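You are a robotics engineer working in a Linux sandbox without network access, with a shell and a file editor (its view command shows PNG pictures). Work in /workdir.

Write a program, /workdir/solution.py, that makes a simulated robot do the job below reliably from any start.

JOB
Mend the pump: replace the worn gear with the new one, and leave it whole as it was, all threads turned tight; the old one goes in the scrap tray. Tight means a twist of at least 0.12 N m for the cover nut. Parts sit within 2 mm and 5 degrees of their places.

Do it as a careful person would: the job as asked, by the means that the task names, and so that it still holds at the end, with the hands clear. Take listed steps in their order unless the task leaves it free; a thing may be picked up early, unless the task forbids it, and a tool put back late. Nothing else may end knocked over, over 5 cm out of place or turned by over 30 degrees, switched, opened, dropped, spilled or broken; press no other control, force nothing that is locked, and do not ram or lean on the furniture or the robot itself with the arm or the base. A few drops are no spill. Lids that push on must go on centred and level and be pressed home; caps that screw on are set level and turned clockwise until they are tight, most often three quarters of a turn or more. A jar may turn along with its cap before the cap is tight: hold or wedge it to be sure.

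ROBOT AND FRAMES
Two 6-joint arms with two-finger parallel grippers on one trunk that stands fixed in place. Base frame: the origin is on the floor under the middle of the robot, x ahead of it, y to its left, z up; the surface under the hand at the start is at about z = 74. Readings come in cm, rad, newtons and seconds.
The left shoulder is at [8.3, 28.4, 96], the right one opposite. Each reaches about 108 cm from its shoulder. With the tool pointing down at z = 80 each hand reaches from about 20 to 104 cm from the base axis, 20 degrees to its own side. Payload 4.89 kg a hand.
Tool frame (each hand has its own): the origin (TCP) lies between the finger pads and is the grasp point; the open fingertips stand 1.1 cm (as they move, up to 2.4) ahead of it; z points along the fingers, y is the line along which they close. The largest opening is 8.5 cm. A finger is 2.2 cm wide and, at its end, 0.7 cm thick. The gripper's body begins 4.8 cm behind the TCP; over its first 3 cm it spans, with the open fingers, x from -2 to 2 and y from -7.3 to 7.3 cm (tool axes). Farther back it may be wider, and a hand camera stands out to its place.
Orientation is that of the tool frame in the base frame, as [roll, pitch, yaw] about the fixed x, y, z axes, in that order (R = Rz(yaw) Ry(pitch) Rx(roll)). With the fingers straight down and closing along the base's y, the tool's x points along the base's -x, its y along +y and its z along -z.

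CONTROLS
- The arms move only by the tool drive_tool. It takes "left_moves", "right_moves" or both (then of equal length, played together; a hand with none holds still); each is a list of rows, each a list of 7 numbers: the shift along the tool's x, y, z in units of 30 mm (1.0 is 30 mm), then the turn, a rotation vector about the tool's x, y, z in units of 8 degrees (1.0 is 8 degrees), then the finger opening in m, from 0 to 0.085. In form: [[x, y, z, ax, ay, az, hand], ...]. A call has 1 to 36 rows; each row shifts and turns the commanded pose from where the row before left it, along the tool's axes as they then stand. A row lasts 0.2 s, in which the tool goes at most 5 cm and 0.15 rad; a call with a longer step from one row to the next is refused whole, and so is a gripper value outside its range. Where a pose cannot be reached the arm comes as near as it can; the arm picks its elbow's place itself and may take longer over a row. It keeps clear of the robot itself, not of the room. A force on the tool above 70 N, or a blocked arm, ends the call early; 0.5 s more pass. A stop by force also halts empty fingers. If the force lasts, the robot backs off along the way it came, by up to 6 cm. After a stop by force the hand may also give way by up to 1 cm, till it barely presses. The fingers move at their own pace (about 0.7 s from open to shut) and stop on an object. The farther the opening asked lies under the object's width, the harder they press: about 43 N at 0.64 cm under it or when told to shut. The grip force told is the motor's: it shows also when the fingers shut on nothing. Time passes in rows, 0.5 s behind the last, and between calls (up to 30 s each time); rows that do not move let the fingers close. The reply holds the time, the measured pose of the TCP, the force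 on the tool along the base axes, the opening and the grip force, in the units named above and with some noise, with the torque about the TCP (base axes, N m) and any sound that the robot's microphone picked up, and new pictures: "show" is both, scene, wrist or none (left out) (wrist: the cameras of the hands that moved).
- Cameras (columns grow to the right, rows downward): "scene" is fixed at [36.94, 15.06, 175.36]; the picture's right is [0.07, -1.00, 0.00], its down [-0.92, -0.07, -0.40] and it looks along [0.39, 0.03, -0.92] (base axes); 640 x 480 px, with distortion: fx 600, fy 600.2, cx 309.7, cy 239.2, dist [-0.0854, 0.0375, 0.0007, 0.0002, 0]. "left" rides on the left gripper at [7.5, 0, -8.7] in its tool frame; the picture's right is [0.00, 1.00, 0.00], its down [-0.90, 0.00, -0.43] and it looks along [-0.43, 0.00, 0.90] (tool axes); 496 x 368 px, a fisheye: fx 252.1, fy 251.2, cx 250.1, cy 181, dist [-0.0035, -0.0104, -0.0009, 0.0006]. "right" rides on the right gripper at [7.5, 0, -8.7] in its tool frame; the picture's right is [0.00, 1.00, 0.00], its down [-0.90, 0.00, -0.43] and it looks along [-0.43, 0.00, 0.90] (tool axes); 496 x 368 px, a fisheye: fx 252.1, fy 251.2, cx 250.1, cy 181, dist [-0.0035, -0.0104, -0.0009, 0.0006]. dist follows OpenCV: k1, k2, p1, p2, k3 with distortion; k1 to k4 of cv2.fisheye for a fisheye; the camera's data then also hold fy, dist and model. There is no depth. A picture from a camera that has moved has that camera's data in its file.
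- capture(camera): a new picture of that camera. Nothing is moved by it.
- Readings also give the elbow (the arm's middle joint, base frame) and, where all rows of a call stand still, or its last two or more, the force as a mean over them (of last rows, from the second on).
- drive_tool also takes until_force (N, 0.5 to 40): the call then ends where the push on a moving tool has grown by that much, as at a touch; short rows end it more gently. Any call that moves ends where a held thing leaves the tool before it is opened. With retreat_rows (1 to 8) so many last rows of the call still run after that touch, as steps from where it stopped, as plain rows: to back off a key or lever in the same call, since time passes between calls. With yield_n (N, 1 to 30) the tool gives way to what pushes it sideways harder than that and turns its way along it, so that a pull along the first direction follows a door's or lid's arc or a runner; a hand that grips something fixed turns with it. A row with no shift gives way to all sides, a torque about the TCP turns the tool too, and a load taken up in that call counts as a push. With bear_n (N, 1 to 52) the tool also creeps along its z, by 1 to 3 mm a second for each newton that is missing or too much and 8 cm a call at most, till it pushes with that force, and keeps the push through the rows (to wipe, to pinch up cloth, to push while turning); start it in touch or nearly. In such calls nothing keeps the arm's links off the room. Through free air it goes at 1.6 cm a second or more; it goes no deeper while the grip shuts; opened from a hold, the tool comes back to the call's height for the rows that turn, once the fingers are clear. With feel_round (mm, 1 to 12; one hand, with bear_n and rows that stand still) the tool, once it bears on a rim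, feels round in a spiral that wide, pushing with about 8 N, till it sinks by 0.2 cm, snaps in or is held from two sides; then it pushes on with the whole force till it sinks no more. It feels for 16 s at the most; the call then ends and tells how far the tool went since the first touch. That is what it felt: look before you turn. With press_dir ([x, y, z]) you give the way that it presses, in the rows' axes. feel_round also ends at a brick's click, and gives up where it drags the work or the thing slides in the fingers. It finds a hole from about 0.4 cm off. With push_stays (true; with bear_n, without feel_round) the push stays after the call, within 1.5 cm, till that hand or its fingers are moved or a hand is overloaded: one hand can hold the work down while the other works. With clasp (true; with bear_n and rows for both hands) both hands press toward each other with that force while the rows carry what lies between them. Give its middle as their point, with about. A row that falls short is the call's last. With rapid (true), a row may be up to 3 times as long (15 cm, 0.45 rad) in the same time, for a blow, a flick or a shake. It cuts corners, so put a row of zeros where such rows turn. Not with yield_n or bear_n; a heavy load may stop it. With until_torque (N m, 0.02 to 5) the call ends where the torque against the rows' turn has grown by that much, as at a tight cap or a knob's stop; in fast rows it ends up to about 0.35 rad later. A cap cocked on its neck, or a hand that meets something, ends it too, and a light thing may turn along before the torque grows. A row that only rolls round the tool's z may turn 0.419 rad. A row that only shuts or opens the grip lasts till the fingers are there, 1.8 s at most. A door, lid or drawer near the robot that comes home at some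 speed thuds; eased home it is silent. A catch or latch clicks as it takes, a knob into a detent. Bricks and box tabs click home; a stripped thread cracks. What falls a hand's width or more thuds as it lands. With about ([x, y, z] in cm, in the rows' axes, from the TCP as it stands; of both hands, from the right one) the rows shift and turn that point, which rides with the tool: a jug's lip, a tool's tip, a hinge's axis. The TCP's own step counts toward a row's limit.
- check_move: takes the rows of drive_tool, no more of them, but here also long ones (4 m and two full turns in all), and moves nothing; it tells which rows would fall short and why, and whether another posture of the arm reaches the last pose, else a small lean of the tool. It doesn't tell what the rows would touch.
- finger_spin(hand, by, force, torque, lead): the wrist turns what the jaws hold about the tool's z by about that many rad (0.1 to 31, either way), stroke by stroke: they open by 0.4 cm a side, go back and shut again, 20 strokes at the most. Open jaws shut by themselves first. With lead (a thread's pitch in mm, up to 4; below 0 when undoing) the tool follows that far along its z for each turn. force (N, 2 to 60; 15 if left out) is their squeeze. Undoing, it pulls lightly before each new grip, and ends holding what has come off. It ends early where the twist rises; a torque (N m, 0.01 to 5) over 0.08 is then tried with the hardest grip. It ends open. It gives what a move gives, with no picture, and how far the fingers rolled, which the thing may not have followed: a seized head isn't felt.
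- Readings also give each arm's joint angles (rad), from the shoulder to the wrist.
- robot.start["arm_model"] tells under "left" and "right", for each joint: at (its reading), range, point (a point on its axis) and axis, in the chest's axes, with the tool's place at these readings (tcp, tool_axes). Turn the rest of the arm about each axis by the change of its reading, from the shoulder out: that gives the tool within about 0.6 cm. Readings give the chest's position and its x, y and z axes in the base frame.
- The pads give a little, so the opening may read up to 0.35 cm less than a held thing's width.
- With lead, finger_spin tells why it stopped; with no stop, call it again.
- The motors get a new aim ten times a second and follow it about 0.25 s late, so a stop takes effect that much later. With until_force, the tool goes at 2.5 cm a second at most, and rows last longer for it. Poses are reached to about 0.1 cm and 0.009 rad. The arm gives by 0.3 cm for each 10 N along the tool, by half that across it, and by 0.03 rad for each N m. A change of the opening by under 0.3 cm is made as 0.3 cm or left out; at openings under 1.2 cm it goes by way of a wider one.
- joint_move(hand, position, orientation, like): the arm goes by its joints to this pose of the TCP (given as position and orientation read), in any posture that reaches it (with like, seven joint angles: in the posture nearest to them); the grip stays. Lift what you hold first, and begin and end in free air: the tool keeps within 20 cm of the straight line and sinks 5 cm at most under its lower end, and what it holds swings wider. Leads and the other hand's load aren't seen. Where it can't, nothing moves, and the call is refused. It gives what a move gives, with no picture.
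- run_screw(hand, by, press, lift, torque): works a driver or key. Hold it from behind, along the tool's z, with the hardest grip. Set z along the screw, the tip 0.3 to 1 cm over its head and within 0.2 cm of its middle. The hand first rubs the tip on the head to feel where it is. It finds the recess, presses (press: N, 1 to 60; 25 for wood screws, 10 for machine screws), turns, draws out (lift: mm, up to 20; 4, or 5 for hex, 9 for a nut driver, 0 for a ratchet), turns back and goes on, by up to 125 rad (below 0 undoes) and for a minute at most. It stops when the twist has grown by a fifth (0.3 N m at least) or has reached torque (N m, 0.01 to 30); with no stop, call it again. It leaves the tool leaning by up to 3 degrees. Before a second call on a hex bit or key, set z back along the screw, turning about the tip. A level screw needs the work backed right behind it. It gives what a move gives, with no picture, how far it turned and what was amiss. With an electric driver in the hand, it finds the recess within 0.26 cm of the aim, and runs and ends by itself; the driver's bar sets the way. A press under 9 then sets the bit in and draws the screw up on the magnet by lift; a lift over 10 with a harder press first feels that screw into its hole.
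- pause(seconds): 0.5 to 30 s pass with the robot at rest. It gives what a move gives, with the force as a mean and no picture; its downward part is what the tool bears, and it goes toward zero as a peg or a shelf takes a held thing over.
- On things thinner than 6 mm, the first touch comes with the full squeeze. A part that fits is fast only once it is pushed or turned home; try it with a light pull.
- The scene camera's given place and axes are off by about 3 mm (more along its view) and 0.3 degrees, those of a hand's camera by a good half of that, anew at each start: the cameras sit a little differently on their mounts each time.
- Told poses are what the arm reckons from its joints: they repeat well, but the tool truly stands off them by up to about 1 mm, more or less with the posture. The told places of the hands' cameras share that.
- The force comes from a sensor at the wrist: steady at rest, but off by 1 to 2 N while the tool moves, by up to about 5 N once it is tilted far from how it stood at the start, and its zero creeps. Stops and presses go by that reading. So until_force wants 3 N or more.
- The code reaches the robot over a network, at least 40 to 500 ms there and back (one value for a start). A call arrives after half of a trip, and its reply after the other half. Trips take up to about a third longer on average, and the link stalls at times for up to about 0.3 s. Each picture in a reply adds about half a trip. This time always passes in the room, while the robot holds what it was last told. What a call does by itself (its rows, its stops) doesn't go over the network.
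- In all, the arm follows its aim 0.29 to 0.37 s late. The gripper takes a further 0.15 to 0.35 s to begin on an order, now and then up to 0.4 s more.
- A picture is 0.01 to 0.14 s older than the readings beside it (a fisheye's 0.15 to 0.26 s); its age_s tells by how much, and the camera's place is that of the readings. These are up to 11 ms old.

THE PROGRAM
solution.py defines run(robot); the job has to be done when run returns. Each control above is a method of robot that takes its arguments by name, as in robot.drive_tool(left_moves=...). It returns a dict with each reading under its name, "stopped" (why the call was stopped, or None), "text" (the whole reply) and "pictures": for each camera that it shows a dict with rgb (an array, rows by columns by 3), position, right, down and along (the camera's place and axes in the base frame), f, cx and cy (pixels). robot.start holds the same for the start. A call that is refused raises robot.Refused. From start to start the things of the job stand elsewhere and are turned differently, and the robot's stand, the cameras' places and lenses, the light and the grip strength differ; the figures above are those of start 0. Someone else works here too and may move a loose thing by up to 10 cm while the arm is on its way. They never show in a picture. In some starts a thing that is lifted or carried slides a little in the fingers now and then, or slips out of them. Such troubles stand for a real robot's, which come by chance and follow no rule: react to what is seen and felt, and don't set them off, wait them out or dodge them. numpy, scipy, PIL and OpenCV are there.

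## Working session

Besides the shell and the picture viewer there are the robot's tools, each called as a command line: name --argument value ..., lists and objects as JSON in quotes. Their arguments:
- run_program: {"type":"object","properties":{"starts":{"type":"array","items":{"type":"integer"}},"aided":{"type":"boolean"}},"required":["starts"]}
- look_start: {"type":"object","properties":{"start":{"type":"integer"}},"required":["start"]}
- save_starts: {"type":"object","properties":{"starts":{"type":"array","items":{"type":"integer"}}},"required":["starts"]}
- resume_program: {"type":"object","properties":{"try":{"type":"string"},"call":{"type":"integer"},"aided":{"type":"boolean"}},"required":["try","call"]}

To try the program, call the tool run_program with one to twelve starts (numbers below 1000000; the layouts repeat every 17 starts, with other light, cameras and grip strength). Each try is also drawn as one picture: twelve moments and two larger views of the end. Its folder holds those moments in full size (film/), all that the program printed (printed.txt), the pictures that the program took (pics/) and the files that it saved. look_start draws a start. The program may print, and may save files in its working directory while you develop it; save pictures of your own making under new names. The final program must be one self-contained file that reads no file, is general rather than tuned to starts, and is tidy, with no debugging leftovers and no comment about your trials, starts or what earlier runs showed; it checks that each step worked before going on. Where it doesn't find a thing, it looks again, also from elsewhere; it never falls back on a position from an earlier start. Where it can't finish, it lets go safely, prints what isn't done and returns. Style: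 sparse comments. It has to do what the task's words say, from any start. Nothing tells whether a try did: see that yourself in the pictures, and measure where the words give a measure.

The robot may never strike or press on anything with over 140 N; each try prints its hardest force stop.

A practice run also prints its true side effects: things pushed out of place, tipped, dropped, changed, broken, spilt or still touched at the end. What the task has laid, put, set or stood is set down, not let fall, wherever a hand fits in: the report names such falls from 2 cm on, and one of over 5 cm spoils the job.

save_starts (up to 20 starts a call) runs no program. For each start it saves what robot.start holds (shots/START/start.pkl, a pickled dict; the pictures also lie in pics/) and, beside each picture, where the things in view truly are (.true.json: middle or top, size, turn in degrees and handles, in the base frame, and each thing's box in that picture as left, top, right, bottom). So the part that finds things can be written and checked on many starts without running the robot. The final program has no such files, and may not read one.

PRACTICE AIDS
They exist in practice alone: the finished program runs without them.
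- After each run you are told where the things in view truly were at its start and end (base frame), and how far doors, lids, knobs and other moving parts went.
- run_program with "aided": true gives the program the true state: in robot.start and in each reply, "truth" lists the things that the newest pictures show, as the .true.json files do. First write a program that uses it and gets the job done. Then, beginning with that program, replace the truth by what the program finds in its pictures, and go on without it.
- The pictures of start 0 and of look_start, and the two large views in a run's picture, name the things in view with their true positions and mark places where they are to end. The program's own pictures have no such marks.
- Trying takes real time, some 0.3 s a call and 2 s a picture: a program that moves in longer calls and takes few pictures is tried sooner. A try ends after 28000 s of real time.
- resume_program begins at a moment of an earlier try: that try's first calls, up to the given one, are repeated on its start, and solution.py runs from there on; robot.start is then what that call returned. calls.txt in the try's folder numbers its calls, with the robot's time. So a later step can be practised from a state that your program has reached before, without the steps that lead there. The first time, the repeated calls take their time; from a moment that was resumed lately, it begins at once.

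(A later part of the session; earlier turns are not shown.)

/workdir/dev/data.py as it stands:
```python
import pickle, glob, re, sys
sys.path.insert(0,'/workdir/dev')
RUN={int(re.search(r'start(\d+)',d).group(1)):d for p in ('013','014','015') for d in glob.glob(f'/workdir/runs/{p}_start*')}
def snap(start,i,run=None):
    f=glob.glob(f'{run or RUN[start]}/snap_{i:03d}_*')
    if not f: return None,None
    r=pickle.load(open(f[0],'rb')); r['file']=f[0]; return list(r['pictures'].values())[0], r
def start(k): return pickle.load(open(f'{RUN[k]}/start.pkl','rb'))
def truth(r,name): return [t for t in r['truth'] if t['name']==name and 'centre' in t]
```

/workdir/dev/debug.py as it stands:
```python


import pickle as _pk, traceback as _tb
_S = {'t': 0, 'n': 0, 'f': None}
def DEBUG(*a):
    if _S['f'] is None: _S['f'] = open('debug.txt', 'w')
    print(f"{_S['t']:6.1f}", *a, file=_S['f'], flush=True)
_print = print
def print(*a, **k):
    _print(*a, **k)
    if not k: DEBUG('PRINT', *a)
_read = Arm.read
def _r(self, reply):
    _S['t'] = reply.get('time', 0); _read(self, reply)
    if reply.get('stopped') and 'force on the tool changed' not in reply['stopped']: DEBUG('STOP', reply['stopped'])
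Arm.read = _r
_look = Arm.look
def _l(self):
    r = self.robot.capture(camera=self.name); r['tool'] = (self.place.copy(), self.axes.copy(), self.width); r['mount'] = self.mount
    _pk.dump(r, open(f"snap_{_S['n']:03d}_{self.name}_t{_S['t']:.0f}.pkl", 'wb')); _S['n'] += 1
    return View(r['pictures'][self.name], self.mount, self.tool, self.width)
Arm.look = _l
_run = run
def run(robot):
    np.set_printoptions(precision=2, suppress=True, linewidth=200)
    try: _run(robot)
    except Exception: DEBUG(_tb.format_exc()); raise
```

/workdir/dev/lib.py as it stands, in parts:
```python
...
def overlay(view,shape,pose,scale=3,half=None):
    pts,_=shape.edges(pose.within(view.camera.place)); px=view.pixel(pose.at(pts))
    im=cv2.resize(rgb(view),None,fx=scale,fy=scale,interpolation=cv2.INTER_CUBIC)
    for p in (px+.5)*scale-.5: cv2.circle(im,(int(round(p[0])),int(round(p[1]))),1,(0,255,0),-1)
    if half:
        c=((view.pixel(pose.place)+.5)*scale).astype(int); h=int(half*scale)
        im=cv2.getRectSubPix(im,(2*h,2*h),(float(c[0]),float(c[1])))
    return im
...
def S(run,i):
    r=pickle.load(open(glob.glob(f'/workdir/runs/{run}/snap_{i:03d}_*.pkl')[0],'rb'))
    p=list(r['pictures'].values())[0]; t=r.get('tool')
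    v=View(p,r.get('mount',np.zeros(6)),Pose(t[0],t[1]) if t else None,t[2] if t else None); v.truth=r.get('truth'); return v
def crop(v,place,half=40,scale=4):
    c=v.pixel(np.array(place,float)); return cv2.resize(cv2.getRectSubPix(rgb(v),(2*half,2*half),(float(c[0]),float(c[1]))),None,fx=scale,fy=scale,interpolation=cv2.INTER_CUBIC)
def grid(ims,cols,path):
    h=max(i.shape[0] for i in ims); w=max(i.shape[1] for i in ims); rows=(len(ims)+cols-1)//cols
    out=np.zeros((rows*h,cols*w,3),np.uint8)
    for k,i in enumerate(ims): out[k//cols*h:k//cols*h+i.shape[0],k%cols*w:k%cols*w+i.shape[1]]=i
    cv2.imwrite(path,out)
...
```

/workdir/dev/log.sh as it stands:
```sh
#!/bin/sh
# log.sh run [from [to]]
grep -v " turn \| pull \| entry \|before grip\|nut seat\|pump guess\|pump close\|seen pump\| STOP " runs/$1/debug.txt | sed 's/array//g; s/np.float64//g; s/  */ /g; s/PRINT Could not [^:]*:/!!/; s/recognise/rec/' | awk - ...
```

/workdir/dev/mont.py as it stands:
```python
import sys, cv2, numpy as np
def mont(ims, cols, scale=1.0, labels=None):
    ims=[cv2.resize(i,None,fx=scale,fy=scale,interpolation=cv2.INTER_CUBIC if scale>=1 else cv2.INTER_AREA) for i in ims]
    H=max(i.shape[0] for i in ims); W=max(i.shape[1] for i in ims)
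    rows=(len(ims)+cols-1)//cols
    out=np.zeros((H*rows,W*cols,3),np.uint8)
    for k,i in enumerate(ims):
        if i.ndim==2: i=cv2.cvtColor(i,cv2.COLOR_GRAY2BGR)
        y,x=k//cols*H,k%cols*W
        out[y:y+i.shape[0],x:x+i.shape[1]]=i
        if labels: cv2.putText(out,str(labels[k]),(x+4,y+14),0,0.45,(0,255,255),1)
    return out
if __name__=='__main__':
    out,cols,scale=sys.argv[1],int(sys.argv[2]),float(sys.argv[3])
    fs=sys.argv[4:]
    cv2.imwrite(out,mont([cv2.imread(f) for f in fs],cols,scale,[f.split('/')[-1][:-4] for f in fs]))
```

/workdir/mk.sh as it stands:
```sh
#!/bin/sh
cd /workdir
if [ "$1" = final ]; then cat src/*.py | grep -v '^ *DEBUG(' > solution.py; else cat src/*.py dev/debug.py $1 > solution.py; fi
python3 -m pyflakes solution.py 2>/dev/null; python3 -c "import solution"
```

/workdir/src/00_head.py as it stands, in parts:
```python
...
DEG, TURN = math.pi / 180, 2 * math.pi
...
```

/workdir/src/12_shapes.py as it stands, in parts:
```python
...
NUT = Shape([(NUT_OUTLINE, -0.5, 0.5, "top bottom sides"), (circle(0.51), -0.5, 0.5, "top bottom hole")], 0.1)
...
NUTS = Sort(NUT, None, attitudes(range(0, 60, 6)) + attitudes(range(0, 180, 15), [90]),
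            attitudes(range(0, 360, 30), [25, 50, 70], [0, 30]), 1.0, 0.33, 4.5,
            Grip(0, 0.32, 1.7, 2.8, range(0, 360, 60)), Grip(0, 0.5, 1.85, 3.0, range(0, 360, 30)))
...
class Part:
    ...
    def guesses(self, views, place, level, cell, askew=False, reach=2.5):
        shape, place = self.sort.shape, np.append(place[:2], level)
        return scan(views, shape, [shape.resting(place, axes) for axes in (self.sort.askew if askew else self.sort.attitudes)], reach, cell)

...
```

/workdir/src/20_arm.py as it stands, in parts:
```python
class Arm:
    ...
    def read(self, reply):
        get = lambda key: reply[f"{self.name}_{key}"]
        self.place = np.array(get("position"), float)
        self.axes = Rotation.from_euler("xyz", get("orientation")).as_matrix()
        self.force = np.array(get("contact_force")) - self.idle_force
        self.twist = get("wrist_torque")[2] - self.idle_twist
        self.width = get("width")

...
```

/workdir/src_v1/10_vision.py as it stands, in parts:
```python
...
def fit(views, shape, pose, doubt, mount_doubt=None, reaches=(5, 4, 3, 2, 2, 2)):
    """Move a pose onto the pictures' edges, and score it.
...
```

```bash
cd /workdir; sed -n 262,380p src/30_job.py
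```

```text
        view = arm.look() if self.held else arm.look_down(place, 0, self.table + 30)
        grid = level_grid(np.append(place[:2], self.table), 280, 0.25)
        return grid, bare_table(view, grid)

    # Picking up and setting down

    def grips(self, part, arm, most_lean):
        """Tool poses that grip the part where it lies, clear of the pump and the table. Best first."""
        grip, pose, options = part.grip, part.pose, []
        solid = CLOSED_PUMP if self.cover.fitted else OPEN_PUMP
        snug, ample = hand_points(grip.opening + 0.3), hand_points(grip.opening + 2.5)
        for closing in grip.closings:
            across = pose.axes @ heading(closing * DEG)
            for pitch in range(-180, 180, 5):
                along = turn(across * pitch * DEG) @ -pose.axes[:, 2]
                lean = math.acos(np.clip(-along[2], -1, 1))
                if lean > most_lean + pose.tilt * part.upright:
                    continue
                axes = np.stack([np.cross(across, along), across, along], 1)
                corner = 1.1 * abs(math.sin(pitch * DEG)) * part.upright
                tool = Pose(pose.at([0, 0, grip.height + corner]) + along * (grip.beyond - fingertip(grip.width)), axes)
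                points = tool.at(snug)
                if (not arm.reaches(tool.place, axes) or not arm.reaches(tool.place - 3 * along, axes, 0.2)
                        or points[:, 2].min() < self.table or solid.contains(self.pump.within(points)).any()):
                    continue
                tight = solid.contains(self.pump.within(tool.at(ample))).any()
                tool.score = -lean - 0.3 * tight - 0.1 * abs(lean_and_yaw(axes)[1]) - 0.3 * abs(across[2])
                tool.score -= abs(pitch * DEG) * part.upright + 0.5 * max(-along[0], 0)
                tool.score -= sum(math.exp(-4 * (2 - (old.axes[:, 1] @ across) ** 2 - (old.axes[:, 2] @ along) ** 2))
                                  for old in part.failed_grips if np.linalg.norm(old.place - tool.place) < 1.5)
                options.append(tool)
        return sorted(options, key=best_first)

    def pick(self, part, tool):
        arm, grip = self.arm, part.grip
        above = tool.place - 3 * tool.axes[:, 2]
        arm.travel(above, tool.axes, self.clear + 2.5, grip.opening)
        if not part.fitted:
            score = scan([arm.look()], part.sort.shape, [part.pose], 0.25, 0.08)[0].score
            DEBUG('before grip', round(score, 2), round(part.pose.score, 2))
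            if score < 0.4 * part.pose.score:
                raise Trouble(f"the {part.name} has moved")
        part.failed_grips.append(tool)
        arm.move(tool.place, step=0.4, free=False, until_force=6)
        if np.linalg.norm(arm.place - tool.place) > min(0.6, grip.beyond + 0.2):
            arm.move(above)
            raise Trouble(f"something is in the way at the {part.name}")
        arm.grip(0)
        DEBUG('gripped', part.name, arm.width, (arm.place - tool.place).round(2), arm.force)
        if abs(arm.width - grip.width) > 0.3:
            arm.grip(grip.opening)
            raise Trouble(f"the fingers missed the {part.name}")
        part.failed_grips.clear()
        held = arm.tool.inverse() @ part.pose
        held.place[1] -= held.at([0, 0, grip.height])[1]
        self.held = part, held, arm.width
        if arm.move(arm.aim + UP * (4.2 if part.fitted else 1.5), step=0.4, free=False, until_force=15):
            self.check_hold()
            arm.move(tool.place, step=0.4, free=False, until_force=6)
            self.release()
            raise Trouble(f"the {part.name} is stuck")
        part.fitted = False
        self.check_hold()

    def check_hold(self):
        part, held, width = self.held
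        part.pose = self.arm.tool @ held
        if self.arm.width < width - 0.5:
            DEBUG('SLIP', part.name, part.pose.place, self.pump.within(part.pose.place))
            self.held, part.fitted = None, False
            raise Trouble(f"the {part.name} slipped out of the fingers")

    def carrying_height(self):
        part, held, _ = self.held
        return self.clear - ((Pose([0, 0, 0], self.arm.axes) @ held).at(part.sort.shape.corners)[:, 2]).min()

    def rise(self):
        arm = self.arm
        arm.move(np.append(arm.aim[:2], max(arm.aim[2], min(self.carrying_height(), arm.ceiling(arm.aim, arm.aim_axes)))))

    def carry(self, place, axes):
        try:
            self.arm.travel(place, axes, self.carrying_height() + 0.3)
        finally:
            self.check_hold()

    def release(self, back=3.0):
        arm, (part, held, width) = self.arm, self.held
        part.pose, self.held = arm.tool @ held, None
        arm.grip(min(width + 1.4, 8.5))
        arm.move(arm.aim - back * arm.aim_axes[:, 2], step=1.0)

    def set_down(self, tool):
        """Lower what is held from just above the tool pose until it stands, and let it go."""
        arm = self.arm
        met = arm.touch(arm.aim[2] - tool.place[2] + 0.8, step=0.15)
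        DEBUG('set down', met, (arm.place - tool.place).round(2))
        self.check_hold()
        if not met:
            raise Trouble(f"there is nothing under the {self.held[0].name}")
        self.release()

    def placing(self, table, spots, yaws):
        """A tool pose that rests the held part on one of the spots, as near upright as the hand can turn it."""
        arm, (part, held, width), (grid, room) = self.arm, self.held, table
        pose, hand = arm.tool @ held, hand_points(width + 1.4)
        hinge = np.cross(UP, pose.axes[:, 2])
        hinge /= max(np.linalg.norm(hinge), 1e-9)

        def least_room(points):
            cells = np.rint((points - grid[0, 0])[:, :2] / (grid[1, 0, 0] - grid[0, 0, 0])).astype(int)
            return room[tuple(np.clip(cells, 0, len(grid) - 1).T)].min()

        for tilt in REST_TILTS:
            axes = turn(hinge * (tilt * DEG - pose.tilt)) @ pose.axes
            if (axes @ held.axes.T)[2, 2] > -math.cos(56 * DEG):
                continue
            for spot in spots:
                for yaw in yaws:
```

```bash
cd /workdir; ./mk.sh; dev/log.sh 019_start8 | head -150
```

```text
 0.0 STEP find the pump
 28.4 pump left [63.45 24.95 80.2 ] 90.14 0.7784900665283203 [ 0.25 0.01 -0.05 0. -0. -0. ]
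 28.4 STEP find the new gear
 28.4 leads [(([50.4, 10.7]), 0.78), (([80.7, 5.2]), 0.35), (([91.2, 14.8]), 0.32), (([55.4, 40.5]), 0.32)]
 35.7 rec new gear [(0.57, ([49.82, 10.62, 77.1 ]), 2, 17.6)]
 35.7 STEP take off the first nut
 113.4 lay cover nut 0 [48.45 33.45 74. ] -135 0 0.2
 117.1 DROP cover nut [6.7 2.5 5.6] -> [((-6.3, -0.0, 1.5), 0), ((6.8, 2.4, -4.5), 0)]
 117.1 SLIP cover nut [60.99 31.68 85.83] [6.74 2.45 5.63]
 117.1 !! the cover nut slipped out of the fingers.
 118.9 STEP take off the first nut
 123.2 rec cover nut [(0.56, ([61.18, 31.69, 75.01]), 4, 10.9)]
 130.1 rec cover nut [(0.51, ([61.18, 31.66, 75.04]), 3, 6.9)]
 130.1 !! no hand can get at the cover nut.
 132.2 STEP take off the first nut
 134.6 rec cover nut [(0.53, ([61.18, 31.65, 75.05]), 2, 7.0)]
 142.7 rec cover nut [(0.57, ([61.19, 31.87, 75.08]), 6, 8.9)]
 142.7 !! no hand can get at the cover nut.
 144.7 STEP take off the first nut
 147.1 rec cover nut [(0.67, ([61.02, 31.66, 76.22]), 7, 6.6)]
 154.1 rec cover nut [(0.51, ([61.21, 31.65, 75. ]), 4, 6.7)]
 154.1 !! no hand can get at the cover nut.
 156.3 STEP take off the first nut
 158.6 rec cover nut [(0.71, ([61.02, 31.76, 76.14]), 6, 8.1)]
 166.6 rec cover nut [(0.51, ([61.24, 31.64, 74.98]), 3, 4.4)]
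 166.6 !! no hand can get at the cover nut.
 168.8 STEP take off the first nut
 171.1 rec cover nut [(0.71, ([60.98, 31.63, 76.18]), 7, 7.5)]
 178.9 rec cover nut [(0.54, ([61.2 , 31.69, 75. ]), 4, 6.3)]
 178.9 !! no hand can get at the cover nut.
 180.9 STEP take off the first nut
 183.4 rec cover nut [(0.57, ([61.18, 31.67, 75.07]), 4, 8.5)]
 191.1 rec cover nut [(0.54, ([61.22, 31.77, 75.15]), 6, 8.7)]
 191.1 !! no hand can get at the cover nut.
 193.3 STEP take off the first nut
 195.7 rec cover nut [(0.68, ([61. , 31.67, 76.11]), 5, 7.2)]
 202.5 rec cover nut [(0.64, ([60.98, 31.68, 76.1 ]), 1, 9.4)]
 212.8 gripped cover nut 1.7 [0.02 0.06 0. ] [-0.4 0.6 0.7]
 214.2 lay cover nut 0 [48.45 31.95 74. ] 0 10 0.3
 220.4 set down True [0.02 0.07 0.43]
 227.1 rec cover nut [(0.62, ([48.47, 32.09, 74.57]), 0, 10.9)]
 233.4 gripped cover nut 1.66 [-0.01 0.01 -0.02] [-0.2 0.6 0.4]
 234.8 lay cover nut 0 [48.45 31.95 74. ] 45 0 0.3
 241.3 set down True [-0.02 -0.02 0.07]
 244.0 STEP take off the second nut
 322.8 lay cover nut 0 [46.95 19.95 74. ] 90 0 0.2
 326.4 DROP cover nut [-6.1 3.1 5.6] -> [((-6.0, 3.2, -4.5), 0), ((7.1, 14.9, -5.7), 0)]
 326.4 SLIP cover nut [60.34 18.82 85.84] [-6.12 3.13 5.63]
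 326.4 !! the cover nut slipped out of the fingers.
 328.3 STEP take off the second nut
 332.3 rec cover nut [(0.65, ([60.28, 18.84, 76.3 ]), 5, 55.7)]
 339.9 rec cover nut [(0.66, ([60.37, 18.8 , 76.07]), 6, 54.6)]
 347.8 gripped cover nut 0.0 [-0.05 -0.06 0.43] [-0.1 0.5 1.8]
 349.2 !! the fingers missed the cover nut.
 351.7 STEP take off the second nut
 355.1 rec cover nut [(0.6, ([60.95, 17.95, 76.04]), 6, -3.6)]
 362.8 rec cover nut [(0.53, ([61.13, 17.94, 75.13]), 4, 56.2)]
 362.8 !! no hand can get at the cover nut.
 365.0 STEP take off the second nut
 367.5 rec cover nut [(0.54, ([61.09, 18.02, 75.22]), 8, 54.9)]
 375.1 rec cover nut [(0.54, ([61.17, 17.97, 75.02]), 6, 54.9)]
 375.1 !! no hand can get at the cover nut.
 377.1 STEP take off the second nut
 379.5 rec cover nut [(0.52, ([61.11, 17.94, 75.13]), 3, 54.1)]
 386.5 rec cover nut [(0.6, ([60.88, 18.01, 76.08]), 6, 54.1)]
 392.9 gripped cover nut 1.7 [ 0.07 -0. 0.02] [ 1. -0.1 1.4]
 394.3 lay cover nut 0 [46.95 21.45 74. ] 30 0 0.3
 400.9 set down True [-0.02 -0.07 0.53]
 403.4 STEP take off the cover
 414.8 gripped cover 2.66 [0.02 0.05 0.01] [0. 0.2 0.8]
 417.6 lay cover 0 [42.45 43.95 74. ] 0 0 1.3
 421.3 DROP cover [0. 0. 5.] -> [((-3.5, 16.5, -5.7), 0), ((0.1, -0.0, 1.0), 0), ((7.1, 14.9, -5.7), 0)]
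 421.3 SLIP cover [63.44 24.95 85.25] [0. 0.02 5.05]
 421.3 !! the cover slipped out of the fingers.
 423.1 STEP take off the cover
 426.8 on seat cover 0.78 [ 0.06 -0.03 0.04] 0.0
 438.0 gripped cover 2.66 [ 0.04 0. -0.07] [0.7 0. 0.9]
 440.8 lay cover 0 [42.45 43.95 74. ] 0 0 1.2
 448.2 set down True [0.09 0.06 0.05]
 450.9 STEP put the worn gear in the scrap tray
 456.6 tray [63.3 -8.8]
 463.8 gripped worn gear 1.41 [-0.02 -0.02 -0.02] [ 0.5 -0.2 0.2]
 470.5 DROP worn gear [-2.7 0.1 7.7] -> [((-1.4, -0.6, 1.5), 54)]
 470.5 SLIP worn gear [63.4 22.28 87.94] [-2.67 0.06 7.74]
 470.5 !! the worn gear slipped out of the fingers.
 472.3 STEP put the worn gear in the scrap tray
 475.3 on seat worn gear 0.06 [0.08 0.18 1.78] 28.0
 475.3 rec worn gear [(0.32, ([63.72, 23.3 , 81.44]), 54, 36.4)]
 489.4 tray [63.3 -8.5]
 493.5 on seat worn gear 0.04 [0.24 0.06 3.63] 12.3
 493.5 rec worn gear [(0.3, ([63.68, 23.32, 81.61]), 54, 36.9)]
 513.2 gripped worn gear 4.22 [0.08 0. 0. ] [0.1 0.4 2.9]
 514.7 lay worn gear 0 [37.95 0.45 74. ] -120 55 0.2
 522.8 set down True [ 0.07 -0.08 0.16]
 530.5 rec worn gear [(0.54, ([38.12, 0.07, 76.66]), 0, 22.2)]
 537.0 gripped worn gear 1.41 [-0.01 0.01 -0.01] [ 0.3 -0.4 0.7]
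 542.1 red 0.8614415675297411
 548.8 set down True [ 0.02 -0.09 -0.1 ]
 555.1 rec worn gear [(0.48, ([63.35, -8.63, 76.86]), 2, 18.3)]
 557.9 tray [63.3 -8.5]
 557.9 STEP fit the new gear
 562.2 drive -2.1 0.5115351676940918 [ 1.89 0.02 -1.5 ]
 566.0 rec new gear [(0.56, ([49.96, 10.65, 76.62]), 1, 17.8)]
 572.8 gripped new gear 1.37 [-0.03 0.02 -0.09] [ 0.8 -0.6 0.3]
 579.6 DROP new gear [-2.7 1. 7.7] -> [((-1.6, 0.3, 1.0), 36)]
 579.6 SLIP new gear [62.45 22.27 87.92] [-2.67 1.01 7.71]
 579.6 !! the new gear slipped out of the fingers.
 581.5 STEP fit the new gear
 585.4 drive 0.2 0.5483075976371765 [ 1.89 -0.06 -1.5 ]
 588.1 on seat new gear 0.26 [ 0.14 0.25 -0.01] 24.5
 588.1 rec new gear [(0.42, ([63.34, 23.04, 80.92]), 36, 152.5)]
 601.3 !! something is in the way at the new gear.
 603.6 STEP fit the new gear
 606.4 drive -0.3 0.49113067984580994 [ 1.9 -0.06 -1.5 ]
 609.2 on seat new gear 0.27 [ 0.16 0.26 -0. ] 23.8
 609.2 rec new gear [(0.43, ([63.37, 23.04, 81. ]), 37, 152.7)]
 622.1 !! something is in the way at the new gear.
 624.4 STEP fit the new gear
 627.8 drive -0.3 0.5376752614974976 [ 1.9 -0.01 -1.5 ]
 630.5 on seat new gear 0.22 [ 0.08 0.28 -0.05] 24.7
 630.5 rec new gear [(0.27, ([63.28, 22.73, 81.12]), 43, 154.5)]
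 647.7 gripped new gear 4.44 [ 0.36 -0.08 0.75] [3. 3.2 7.2]
 649.1 lay new gear 43 [42.45 7.95 74. ] -30 27 1.8
 653.1 DROP new gear [-3.5 2.1 7.6] -> [((30.8, 10.1, -4.1), 90), ((30.9, 10.0, -4.1), 90)]
 653.1 SLIP new gear [61.34 21.42 87.78] [-3.52 2.13 7.58]
 653.1 !! the new gear slipped out of the fingers.
 655.0 STEP fit the new gear
 658.4 drive 0.1 0.6850464344024658 [ 1.88 -0.05 -1.5 ]
 661.1 on seat new gear 0.12 [-0.08 -0.16 3.93] 20.3
 661.1 rec new gear [(0.26, ([58.84, 23.88, 81.05]), 78, 61.3)]
 673.7 pump leads [(([61. , 28.1, 82.3]), 0.22), (([64. , 23.1, 77.1]), 0.21), (([63.3, 21.4, 77.5]), 0.21), (([59.2, 25.3, 77.1]), 0.2)]
 677.0 rec new gear [(0.23, ([58.82, 26.82, 81.08]), 79, -20.3)]
 686.7 on seat new gear 0.05 [-0.17 -0.24 3.9 ] 32.6
 686.7 rec new gear [(0.23, ([62. , 25.1 , 80.75]), 90, -90.4)]
 700.2 leads [(([62.8, -7.2]), 0.45), (([53.7, 53.7]), 0.41), (([56.5, 40.6]), 0.41), (([93.3, 1.5]), 0.41)]
 707.3 rec new gear []
 714.5 rec new gear [(0.5, ([53.32, 56.24, 76.05]), 90, 30.5)]
 726.6 gripped new gear 4.29 [ 0.03 -0.02 0.63] [-0.6 -1.6 8.7]
 728.0 lay new gear 43 [40.95 7.95 74. ] -30 47 1.4
 737.4 set down True [-0.17 -0.15 -0.12]
 744.9 rec new gear [(0.34, ([40.66, 7.9 , 76.41]), 43, -67.7)]
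 759.4 gripped new gear 4.29 [ 0.07 0.06 -0.09] [ 0.7 -0.1 0.6]
 760.8 lay new gear 0 [40.66 7.9 74. ] 0 45 1.1
 765.4 set down True [0.04 0.06 0.06]
 772.9 rec new gear [(0.57, ([40.71, 7.94, 76.8 ]), 0, 34.2)]
 779.0 gripped new gear 1.41 [ 0.05 -0.02 -0.02] [ 0.8 -1. 0.6]
 792.9 insert new gear True [0.06 0.01 0.11] [ 1. -0.3 -1.3]
 799.4 on seat new gear 0.68 [ 0.06 -0.03 0.06] 17.2
 799.4 STEP fit the cover
 803.8 rec cover [(0.92, ([41.48, 44.16, 73.97]), 0, 82.5)]
```

```bash
cd /workdir; dev/log.sh 019_start8 800 | head -70; echo; dev/log.sh 019_start13 | head -120
```

```text
 803.8 rec cover [(0.92, ([41.48, 44.16, 73.97]), 0, 82.5)]
 811.6 gripped cover 2.66 [-0.03 0.05 -0.03] [ 0.5 -0.5 0.6]
 818.2 DROP cover [3.4 3.8 5.3] -> [((-3.5, 16.5, -5.7), 0), ((16.0, 22.5, -5.2), 180), ((7.1, 14.9, -5.7), 0)]
 818.2 SLIP cover [59.63 28.39 85.52] [3.45 3.82 5.31]
 818.2 !! the cover slipped out of the fingers.
 820.1 STEP fit the cover
 823.7 rec cover [(0.29, ([62.24, 25.76, 81.77]), 11, 88.5)]
 839.0 pump leads [(([63.2, 24.7, 80.2]), 0.48), (([63.2, 24.9, 80.2]), 0.48), (([64.9, 25.2, 75. ]), 0.3), (([59.2, 26.9, 75. ]), 0.3)]
 841.9 on seat cover 0.41 [-0.09 0.19 -0.24] -0.5
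 841.9 rec cover [(0.49, ([63.55, 25.01, 79.36]), 13, 89.8)]
 859.9 gripped cover 0.0 [ 0.02 -0.01 0.15] [ 0.7 -1.2 1.5]
 861.3 !! the fingers missed the cover.
 863.6 STEP fit the cover
 867.0 on seat cover 0.42 [-0.15 0.13 -0.23] -0.4
 867.0 rec cover [(0.46, ([63.54, 24.84, 79.49]), 12, 89.3)]
 884.5 gripped cover 0.0 [-0.05 0.05 0.02] [0.6 0.8 0.6]
 885.9 !! the fingers missed the cover.
 888.2 STEP fit the cover
 891.4 on seat cover 0.43 [-0.14 0.11 -0.22] -0.0
 891.4 rec cover [(0.49, ([63.52, 24.93, 79.48]), 7, 90.5)]
 909.7 gripped cover 0.0 [0.01 0.02 0.08] [1.7 2.3 1.5]
 911.1 !! the fingers missed the cover.
 913.4 STEP fit the cover
 916.6 on seat cover 0.43 [-0.01 0.16 -0.2 ] 0.1
 916.6 rec cover [(0.49, ([63.53, 24.98, 79.41]), 12, 89.8)]
 933.5 gripped cover 0.0 [ 0.05 -0. 0.07] [0.9 0.3 0.7]
 935.0 !! the fingers missed the cover.
 937.5 STEP fit the cover
 940.6 on seat cover 0.44 [-0.07 0.14 -0.24] -0.3
 940.6 rec cover [(0.5, ([63.53, 24.96, 79.42]), 8, 90.0)]
 955.6 gripped cover 0.0 [-0.01 -0.01 -0. ] [0.5 0.4 1. ]
 957.1 !! the fingers missed the cover.
 959.4 STEP fit the cover
 962.4 on seat cover 0.41 [-0.15 0.12 -0.16] 0.8
 962.4 rec cover [(0.49, ([63.51, 25.01, 79.43]), 7, 89.9)]
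 977.9 gripped cover 0.0 [ 0.06 -0.07 -0.06] [ 0.7 -0.9 1.5]
 979.4 !! the fingers missed the cover.
 981.9 STEP fit the cover
 985.5 on seat cover 0.44 [-0.07 0.15 -0.26] -0.0
 985.5 rec cover [(0.48, ([63.54, 24.89, 79.44]), 13, 89.5)]
1002.2 gripped cover 0.0 [0.05 0.05 0.06] [ 1.7 -0.3 0.9]
1003.7 !! the fingers missed the cover.
1006.1 STEP fit the cover
1009.3 on seat cover 0.39 [-0.08 0.14 -0.18] 0.6
1009.3 rec cover [(0.46, ([63.54, 24.97, 79.47]), 13, 89.9)]
1025.4 gripped cover 0.0 [ 0.02 -0.01 -0.03] [ 1.1 -1.1 1.5]
1026.9 !! the fingers missed the cover.
1029.2 STEP fit the cover
1032.4 on seat cover 0.43 [-0.05 0.14 -0.22] -1.0
1032.4 rec cover [(0.51, ([63.53, 24.9 , 79.39]), 7, 89.9)]
1049.7 gripped cover 0.0 [ 0.04 0.02 -0.01] [1.3 2. 1.2]
1051.1 !! the fingers missed the cover.
1053.4 STEP fit the cover
1056.4 on seat cover 0.39 [-0.04 0.13 -0.22] 0.8
1056.4 rec cover [(0.49, ([63.5 , 24.94, 79.47]), 6, 90.2)]
1072.1 gripped cover 0.0 [0.02 0.04 0.02] [ 1. -0.1 0.9]
1073.5 !! the fingers missed the cover.
1075.8 STEP fit the cover
1079.0 on seat cover 0.41 [-0.08 0.11 -0.16] 0.2
1079.0 rec cover [(0.49, ([63.55, 25.09, 79.45]), 8, 90.1)]
1096.0 gripped cover 0.0 [ 0.01 -0.1 -0.01] [ 1. -2.1 1. ]
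1097.5 !! the fingers missed the cover.
1103.2 PRINT Not done: fit the cover; tighten the first nut; tighten the second nut; see the worn gear stay in the scrap tray.

 0.0 STEP find the pump
 31.4 pump left [73.53 4.98 80.26] 89.71 0.7187385559082031 [ 0. -0.08 -0.31 -0. 0. 0. ]
 31.4 STEP find the new gear
 31.4 leads [(([63., 3.]), 0.73), (([ 97.3, -13.6]), 0.36), (([81.1, 20.3]), 0.36), (([ 78.5, -12.1]), 0.34)]
 39.3 rec new gear [(0.55, ([63.39, 3.02, 76.77]), 0, 4.0)]
 39.3 STEP take off the first nut
 129.0 lay cover nut 0 [58.53 11.98 74.06] -165 0 0.2
 133.3 DROP cover nut [6.6 2.9 5.6] -> [((-6.4, -0.0, 1.4), 0), ((6.3, 3.1, -4.6), 0)]
 133.3 SLIP cover nut [70.66 11.57 85.87] [6.57 2.9 5.6 ]
 133.3 !! the cover nut slipped out of the fingers.
 136.6 STEP take off the first nut
 141.5 rec cover nut [(0.61, ([70.59, 11.34, 75.71]), 0, 23.4)]
 151.5 rec cover nut [(0.66, ([70.55, 11.33, 75.97]), 5, 21.4)]
 164.0 gripped cover nut 1.72 [ 0.01 -0.06 0.06] [-0.7 0.6 0.5]
 165.8 lay cover nut 0 [58.53 11.98 74.06] 0 15 0.3
 172.9 set down True [-0.04 -0.08 0.28]
 181.4 rec cover nut [(0.62, ([58.47, 11.94, 74.59]), 0, 25.5)]
 189.2 gripped cover nut 1.72 [ 0.06 0. -0. ] [ 0. 0.7 -1.1]
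 190.9 lay cover nut 0 [57.03 11.98 74.06] -15 0 0.3
 198.0 set down True [ 0.03 0.01 -0.12]
 201.1 STEP take off the second nut
 290.8 lay cover nut 0 [58.53 -9.02 74.06] -120 0 0.2
 294.8 DROP cover nut [-6.4 0. 5.6] -> [((-6.4, -0.0, 2.3), 0), ((6.9, 16.5, -5.8), 0)]
 294.8 SLIP cover nut [73.47 -1.39 85.86] [-6.38 0.02 5.59]
 294.8 !! the cover nut slipped out of the fingers.
 298.0 STEP take off the second nut
 303.0 rec cover nut [(0.5, ([73.64, -1.48, 82.77]), 22, 170.9)]
 314.6 rec cover nut [(0.48, ([73.64, -1.35, 82.74]), 20, -127.0)]
 323.7 gripped cover nut 1.76 [-0.01 -0.03 0. ] [ 0.3 -0.8 0.6]
 325.5 lay cover nut 0 [58.53 -7.52 74.06] 0 0 0.3
 332.2 set down True [ 0.02 -0.07 0.32]
 335.7 STEP take off the cover
 347.9 gripped cover 2.68 [ 0.02 -0.05 -0.01] [-0.6 0.2 0.6]
 351.0 lay cover 0 [49.53 2.98 74.06] 0 0 1.3
 355.6 DROP cover [-0.1 1.9 5.1] -> [((-12.8, 15.2, -5.8), 0), ((-8.9, 8.8, -4.6), 12), ((6.9, 16.5, -5.8), 0)]
 355.6 SLIP cover [71.62 4.87 85.33] [-0.12 1.91 5.07]
 355.6 !! the cover slipped out of the fingers.
 358.8 STEP take off the cover
 363.4 on seat cover 0.39 [-0.1 0.26 -0.21] 0.6
 363.4 rec cover [(0.53, ([73.63, 5.01, 79.2 ]), 9, 89.5)]
 380.3 on seat cover 0.43 [-0.09 0.21 -0.2 ] -0.8
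 380.3 rec cover [(0.48, ([73.6 , 4.94, 79.44]), 13, 89.3)]
 401.7 gripped cover 0.0 [-0.02 0.04 -0.03] [ 0.4 -0.4 -0.5]
 403.4 !! the fingers missed the cover.
 406.5 STEP take off the cover
 410.7 on seat cover 0.43 [-0.06 0.21 -0.2 ] -0.5
 410.7 rec cover [(0.48, ([73.59, 4.94, 79.44]), 12, 89.6)]
 428.3 on seat cover 0.43 [-0.09 0.21 -0.22] -0.6
 428.3 rec cover [(0.48, ([73.59, 4.92, 79.45]), 13, 89.3)]
 448.9 gripped cover 0.0 [-0. 0.02 -0.01] [ 0.8 -0.7 -0.9]
 450.6 !! the fingers missed the cover.
 453.5 STEP take off the cover
 457.6 on seat cover 0.43 [-0.09 0.21 -0.22] -0.6
 457.6 rec cover [(0.5, ([73.6 , 4.97, 79.42]), 12, 89.8)]
 480.4 on seat cover 0.43 [-0.07 0.21 -0.21] -0.3
 480.4 rec cover [(0.47, ([73.58, 5. , 79.48]), 12, 89.0)]
 503.3 gripped cover 0.0 [-0.04 -0.05 0.07] [-0.7 -1.6 0.3]
 505.2 !! the fingers missed the cover.
 507.9 STEP take off the cover
 512.0 on seat cover 0.4 [-0.07 0.21 -0.2 ] 0.9
 512.0 rec cover [(0.44, ([73.2 , 4.66, 80.34]), 15, 93.7)]
 528.9 on seat cover 0.43 [-0.08 0.2 -0.23] 0.3
 528.9 rec cover [(0.49, ([73.62, 4.96, 79.38]), 12, 90.3)]
 549.5 gripped cover 0.0 [-0.02 0.02 0.2 ] [ 0.6 -0.4 -0.8]
 551.5 !! the fingers missed the cover.
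 554.4 STEP take off the cover
 558.5 on seat cover 0.44 [-0.06 0.21 -0.22] -0.5
 558.5 rec cover [(0.49, ([73.57, 4.96, 79.48]), 11, 89.1)]
 575.9 on seat cover 0.44 [-0.05 0.2 -0.25] -0.4
 575.9 rec cover [(0.48, ([73.59, 4.91, 79.44]), 13, 89.3)]
 592.2 gripped cover 0.0 [ 0.01 0.07 -0.04] [2.2 0.3 0.5]
 594.0 !! the fingers missed the cover.
 596.7 STEP take off the cover
 600.8 on seat cover 0.43 [-0.07 0.21 -0.22] -0.6
 600.8 rec cover [(0.48, ([73.59, 4.97, 79.45]), 12, 89.2)]
 617.2 on seat cover 0.44 [-0.09 0.21 -0.23] -0.6
 617.2 rec cover [(0.48, ([73.57, 4.99, 79.5 ]), 12, 90.6)]
 632.9 gripped cover 0.0 [ 0. 0.03 -0.03] [-0.5 2.6 -0.4]
 634.7 !! the fingers missed the cover.
 637.6 STEP take off the cover
 641.7 on seat cover 0.45 [-0.07 0.21 -0.25] -0.4
 641.7 rec cover [(0.49, ([73.57, 5.01, 79.45]), 11, 89.4)]
 658.0 on seat cover 0.44 [-0.08 0.21 -0.18] -0.2
 658.0 rec cover [(0.48, ([73.58, 4.92, 79.48]), 12, 89.6)]
 674.1 gripped cover 0.0 [-0.03 0.03 -0.04] [0.5 0.4 0. ]
 675.9 !! the fingers missed the cover.
 679.0 STEP take off the cover
 683.1 on seat cover 0.44 [-0.07 0.21 -0.21] -0.5
 683.1 rec cover [(0.49, ([73.6 , 4.95, 79.46]), 13, 89.4)]
 699.7 on seat cover 0.45 [-0.1 0.2 -0.2] -0.5
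 706.8 gripped cover 0.0 [-0.04 -0.01 -0.04] [-0.1 -0.6 -0.5]
 708.5 !! the fingers missed the cover.
 711.2 STEP take off the cover
 724.4 gripped cover 0.0 [-0.03 0.03 0.01] [ 0.1 -0.8 0.3]
 726.1 !! the fingers missed the cover.
 728.8 STEP take off the cover
 741.8 gripped cover 0.0 [-0.02 0.06 -0.02] [-1.1 -2.8 -0.1]
 743.5 !! the fingers missed the cover.
 746.2 STEP take off the cover
 758.9 gripped cover 0.0 [-0.05 0.03 -0.01] [ 0. -0.6 0.3]
 760.6 !! the fingers missed the cover.
 768.3 PRINT Not done: take off the cover; put the worn gear in the scrap tray; fit the new gear; fit the cover; tighten the first nut; tighten the se
```

```bash
cd /workdir; cat > dev/t_a.py <<'E'
exec(open('/workdir/dev/lib.py').read())
run='019_start8'
print(sorted(glob.glob(f'/workdir/runs/{run}/snap_00*'))[-2:])
vs=[S(run,9),S(run,10)]
for t in vs[0].truth:
    if 'nut' in t['name']: print(t)
tr=[t for t in vs[0].truth if 'nut' in t['name'] and t['centre'][2]<78][0]
P=Part("cover nut", NUTS, [0,0,0], coloured=brassy)
ims=[]
for z in (74.5,74.8,75.0,75.2,75.4,75.6,75.8):
    g=P.guesses(vs,np.array(tr['centre']),z,0.08)[0]
    f=fit(vs,NUT,g,[1,1,0,0,0,0.2],reaches=(3,2,2))[0]
    print(z,g.place,round(g.score,2),f.place,round(f.score,2),round(f.tilt/DEG))
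    if z in (74.5,75.2,75.6): ims+=[overlay(v,NUT,f,8,24) for v in vs]
ims+=[crop(v,tr['centre'],24,8) for v in vs]
grid(ims,4,'/workdir/v/a.png')
E
python3 dev/t_a.py
```

```text
['/workdir/runs/019_start8/snap_008_left_t39.pkl', '/workdir/runs/019_start8/snap_009_left_t122.pkl']
{'name': 'cover nut', 'centre': [61.0, 31.7, 75.7], 'size': [1.7, 2.0, 1.0], 'yaw': 128.0, 'tilt': 0, 'foot_top_z': [75.2, 76.2]}
{'name': 'cover nut', 'centre': [63.5, 18.6, 81.7], 'size': [1.7, 2.0, 1.0], 'yaw': -90.0, 'tilt': 0, 'foot_top_z': [81.2, 82.2]}
74.5 [61.16 31.7  75.  ] 0.74 [61.18 31.71 75.  ] 0.53 0
74.8 [61.08 31.78 75.3 ] 0.79 [61.13 31.74 75.3 ] 0.59 0
75.0 [61.08 31.78 75.5 ] 0.81 [61.09 31.79 75.5 ] 0.62 0
75.2 [61.   31.78 75.7 ] 0.81 [61.04 31.78 75.7 ] 0.64 0
75.4 [61.   31.78 75.9 ] 0.82 [60.99 31.77 75.9 ] 0.65 0
75.6 [61.   31.78 76.1 ] 0.8 [60.96 31.76 76.1 ] 0.65 0
75.8 [60.92 31.78 76.3 ] 0.79 [60.94 31.74 76.3 ] 0.63 0
```

View /workdir/v/a.png

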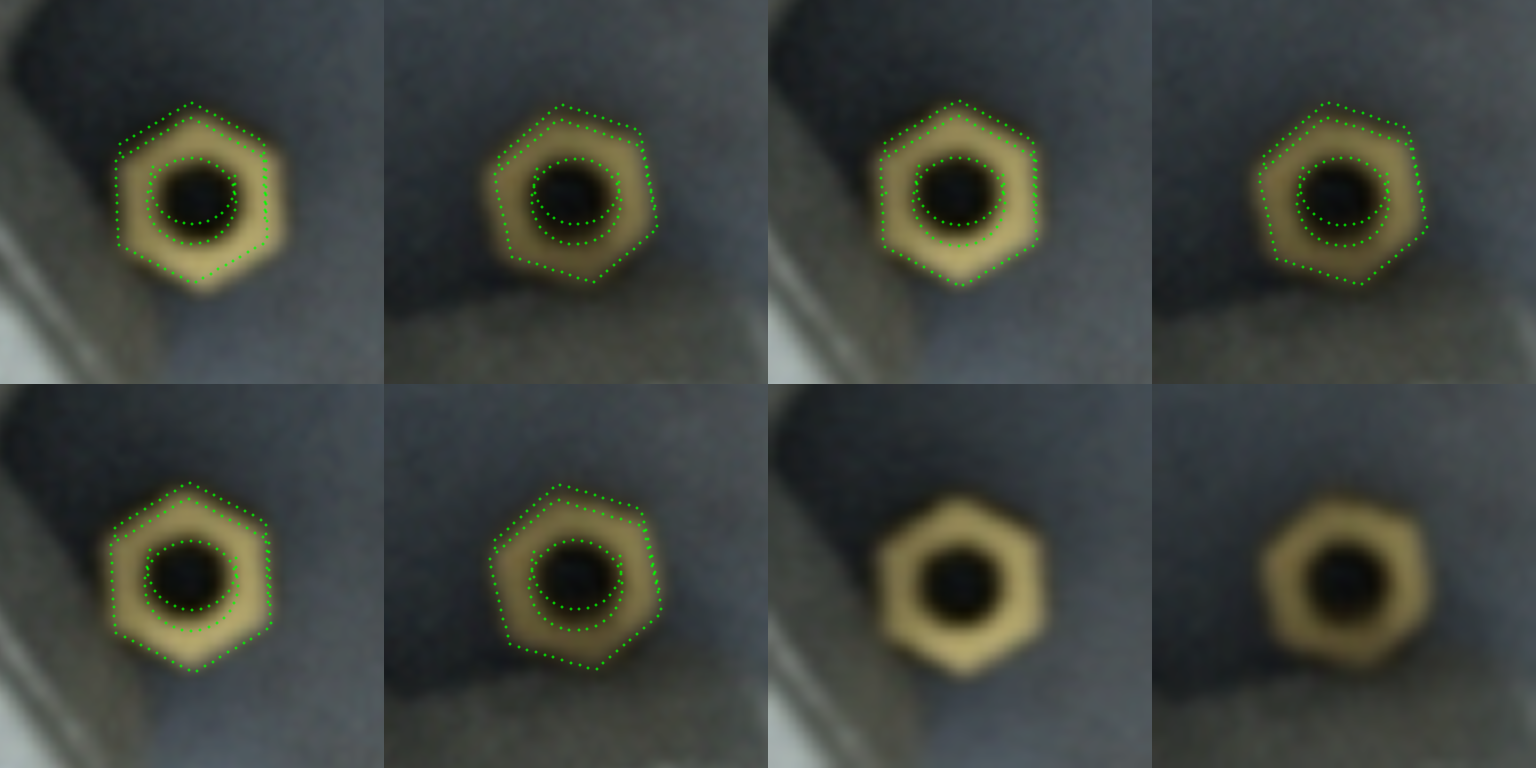

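```bash
cd /workdir; ls runs/019_start8 | grep -v snap; tail -5 runs/019_start8/printed.txt; head -5 runs/019_start8/calls.txt | cut -c1-200; ls runs/*.* 2>/dev/null | head; du -sh runs; df -h . | tail -1
```

```text
calls.txt
debug.txt
film
film.png
pics
printed.txt
solution.py
Could not fit the cover yet: the fingers missed the cover.
Could not fit the cover yet: the fingers missed the cover.
Could not fit the cover yet: the fingers missed the cover.
Could not fit the cover yet: the fingers missed the cover.
Not done: fit the cover; tighten the first nut; tighten the second nut; see the worn gear stay in the scrap tray.
1 9.9 s drive_tool
2 13.2 s drive_tool
3 13.2 s capture
4 14.3 s drive_tool
5 14.3 s capture
1.1G	runs
/dev/vda        252G  2.5G   79G   4% /
```

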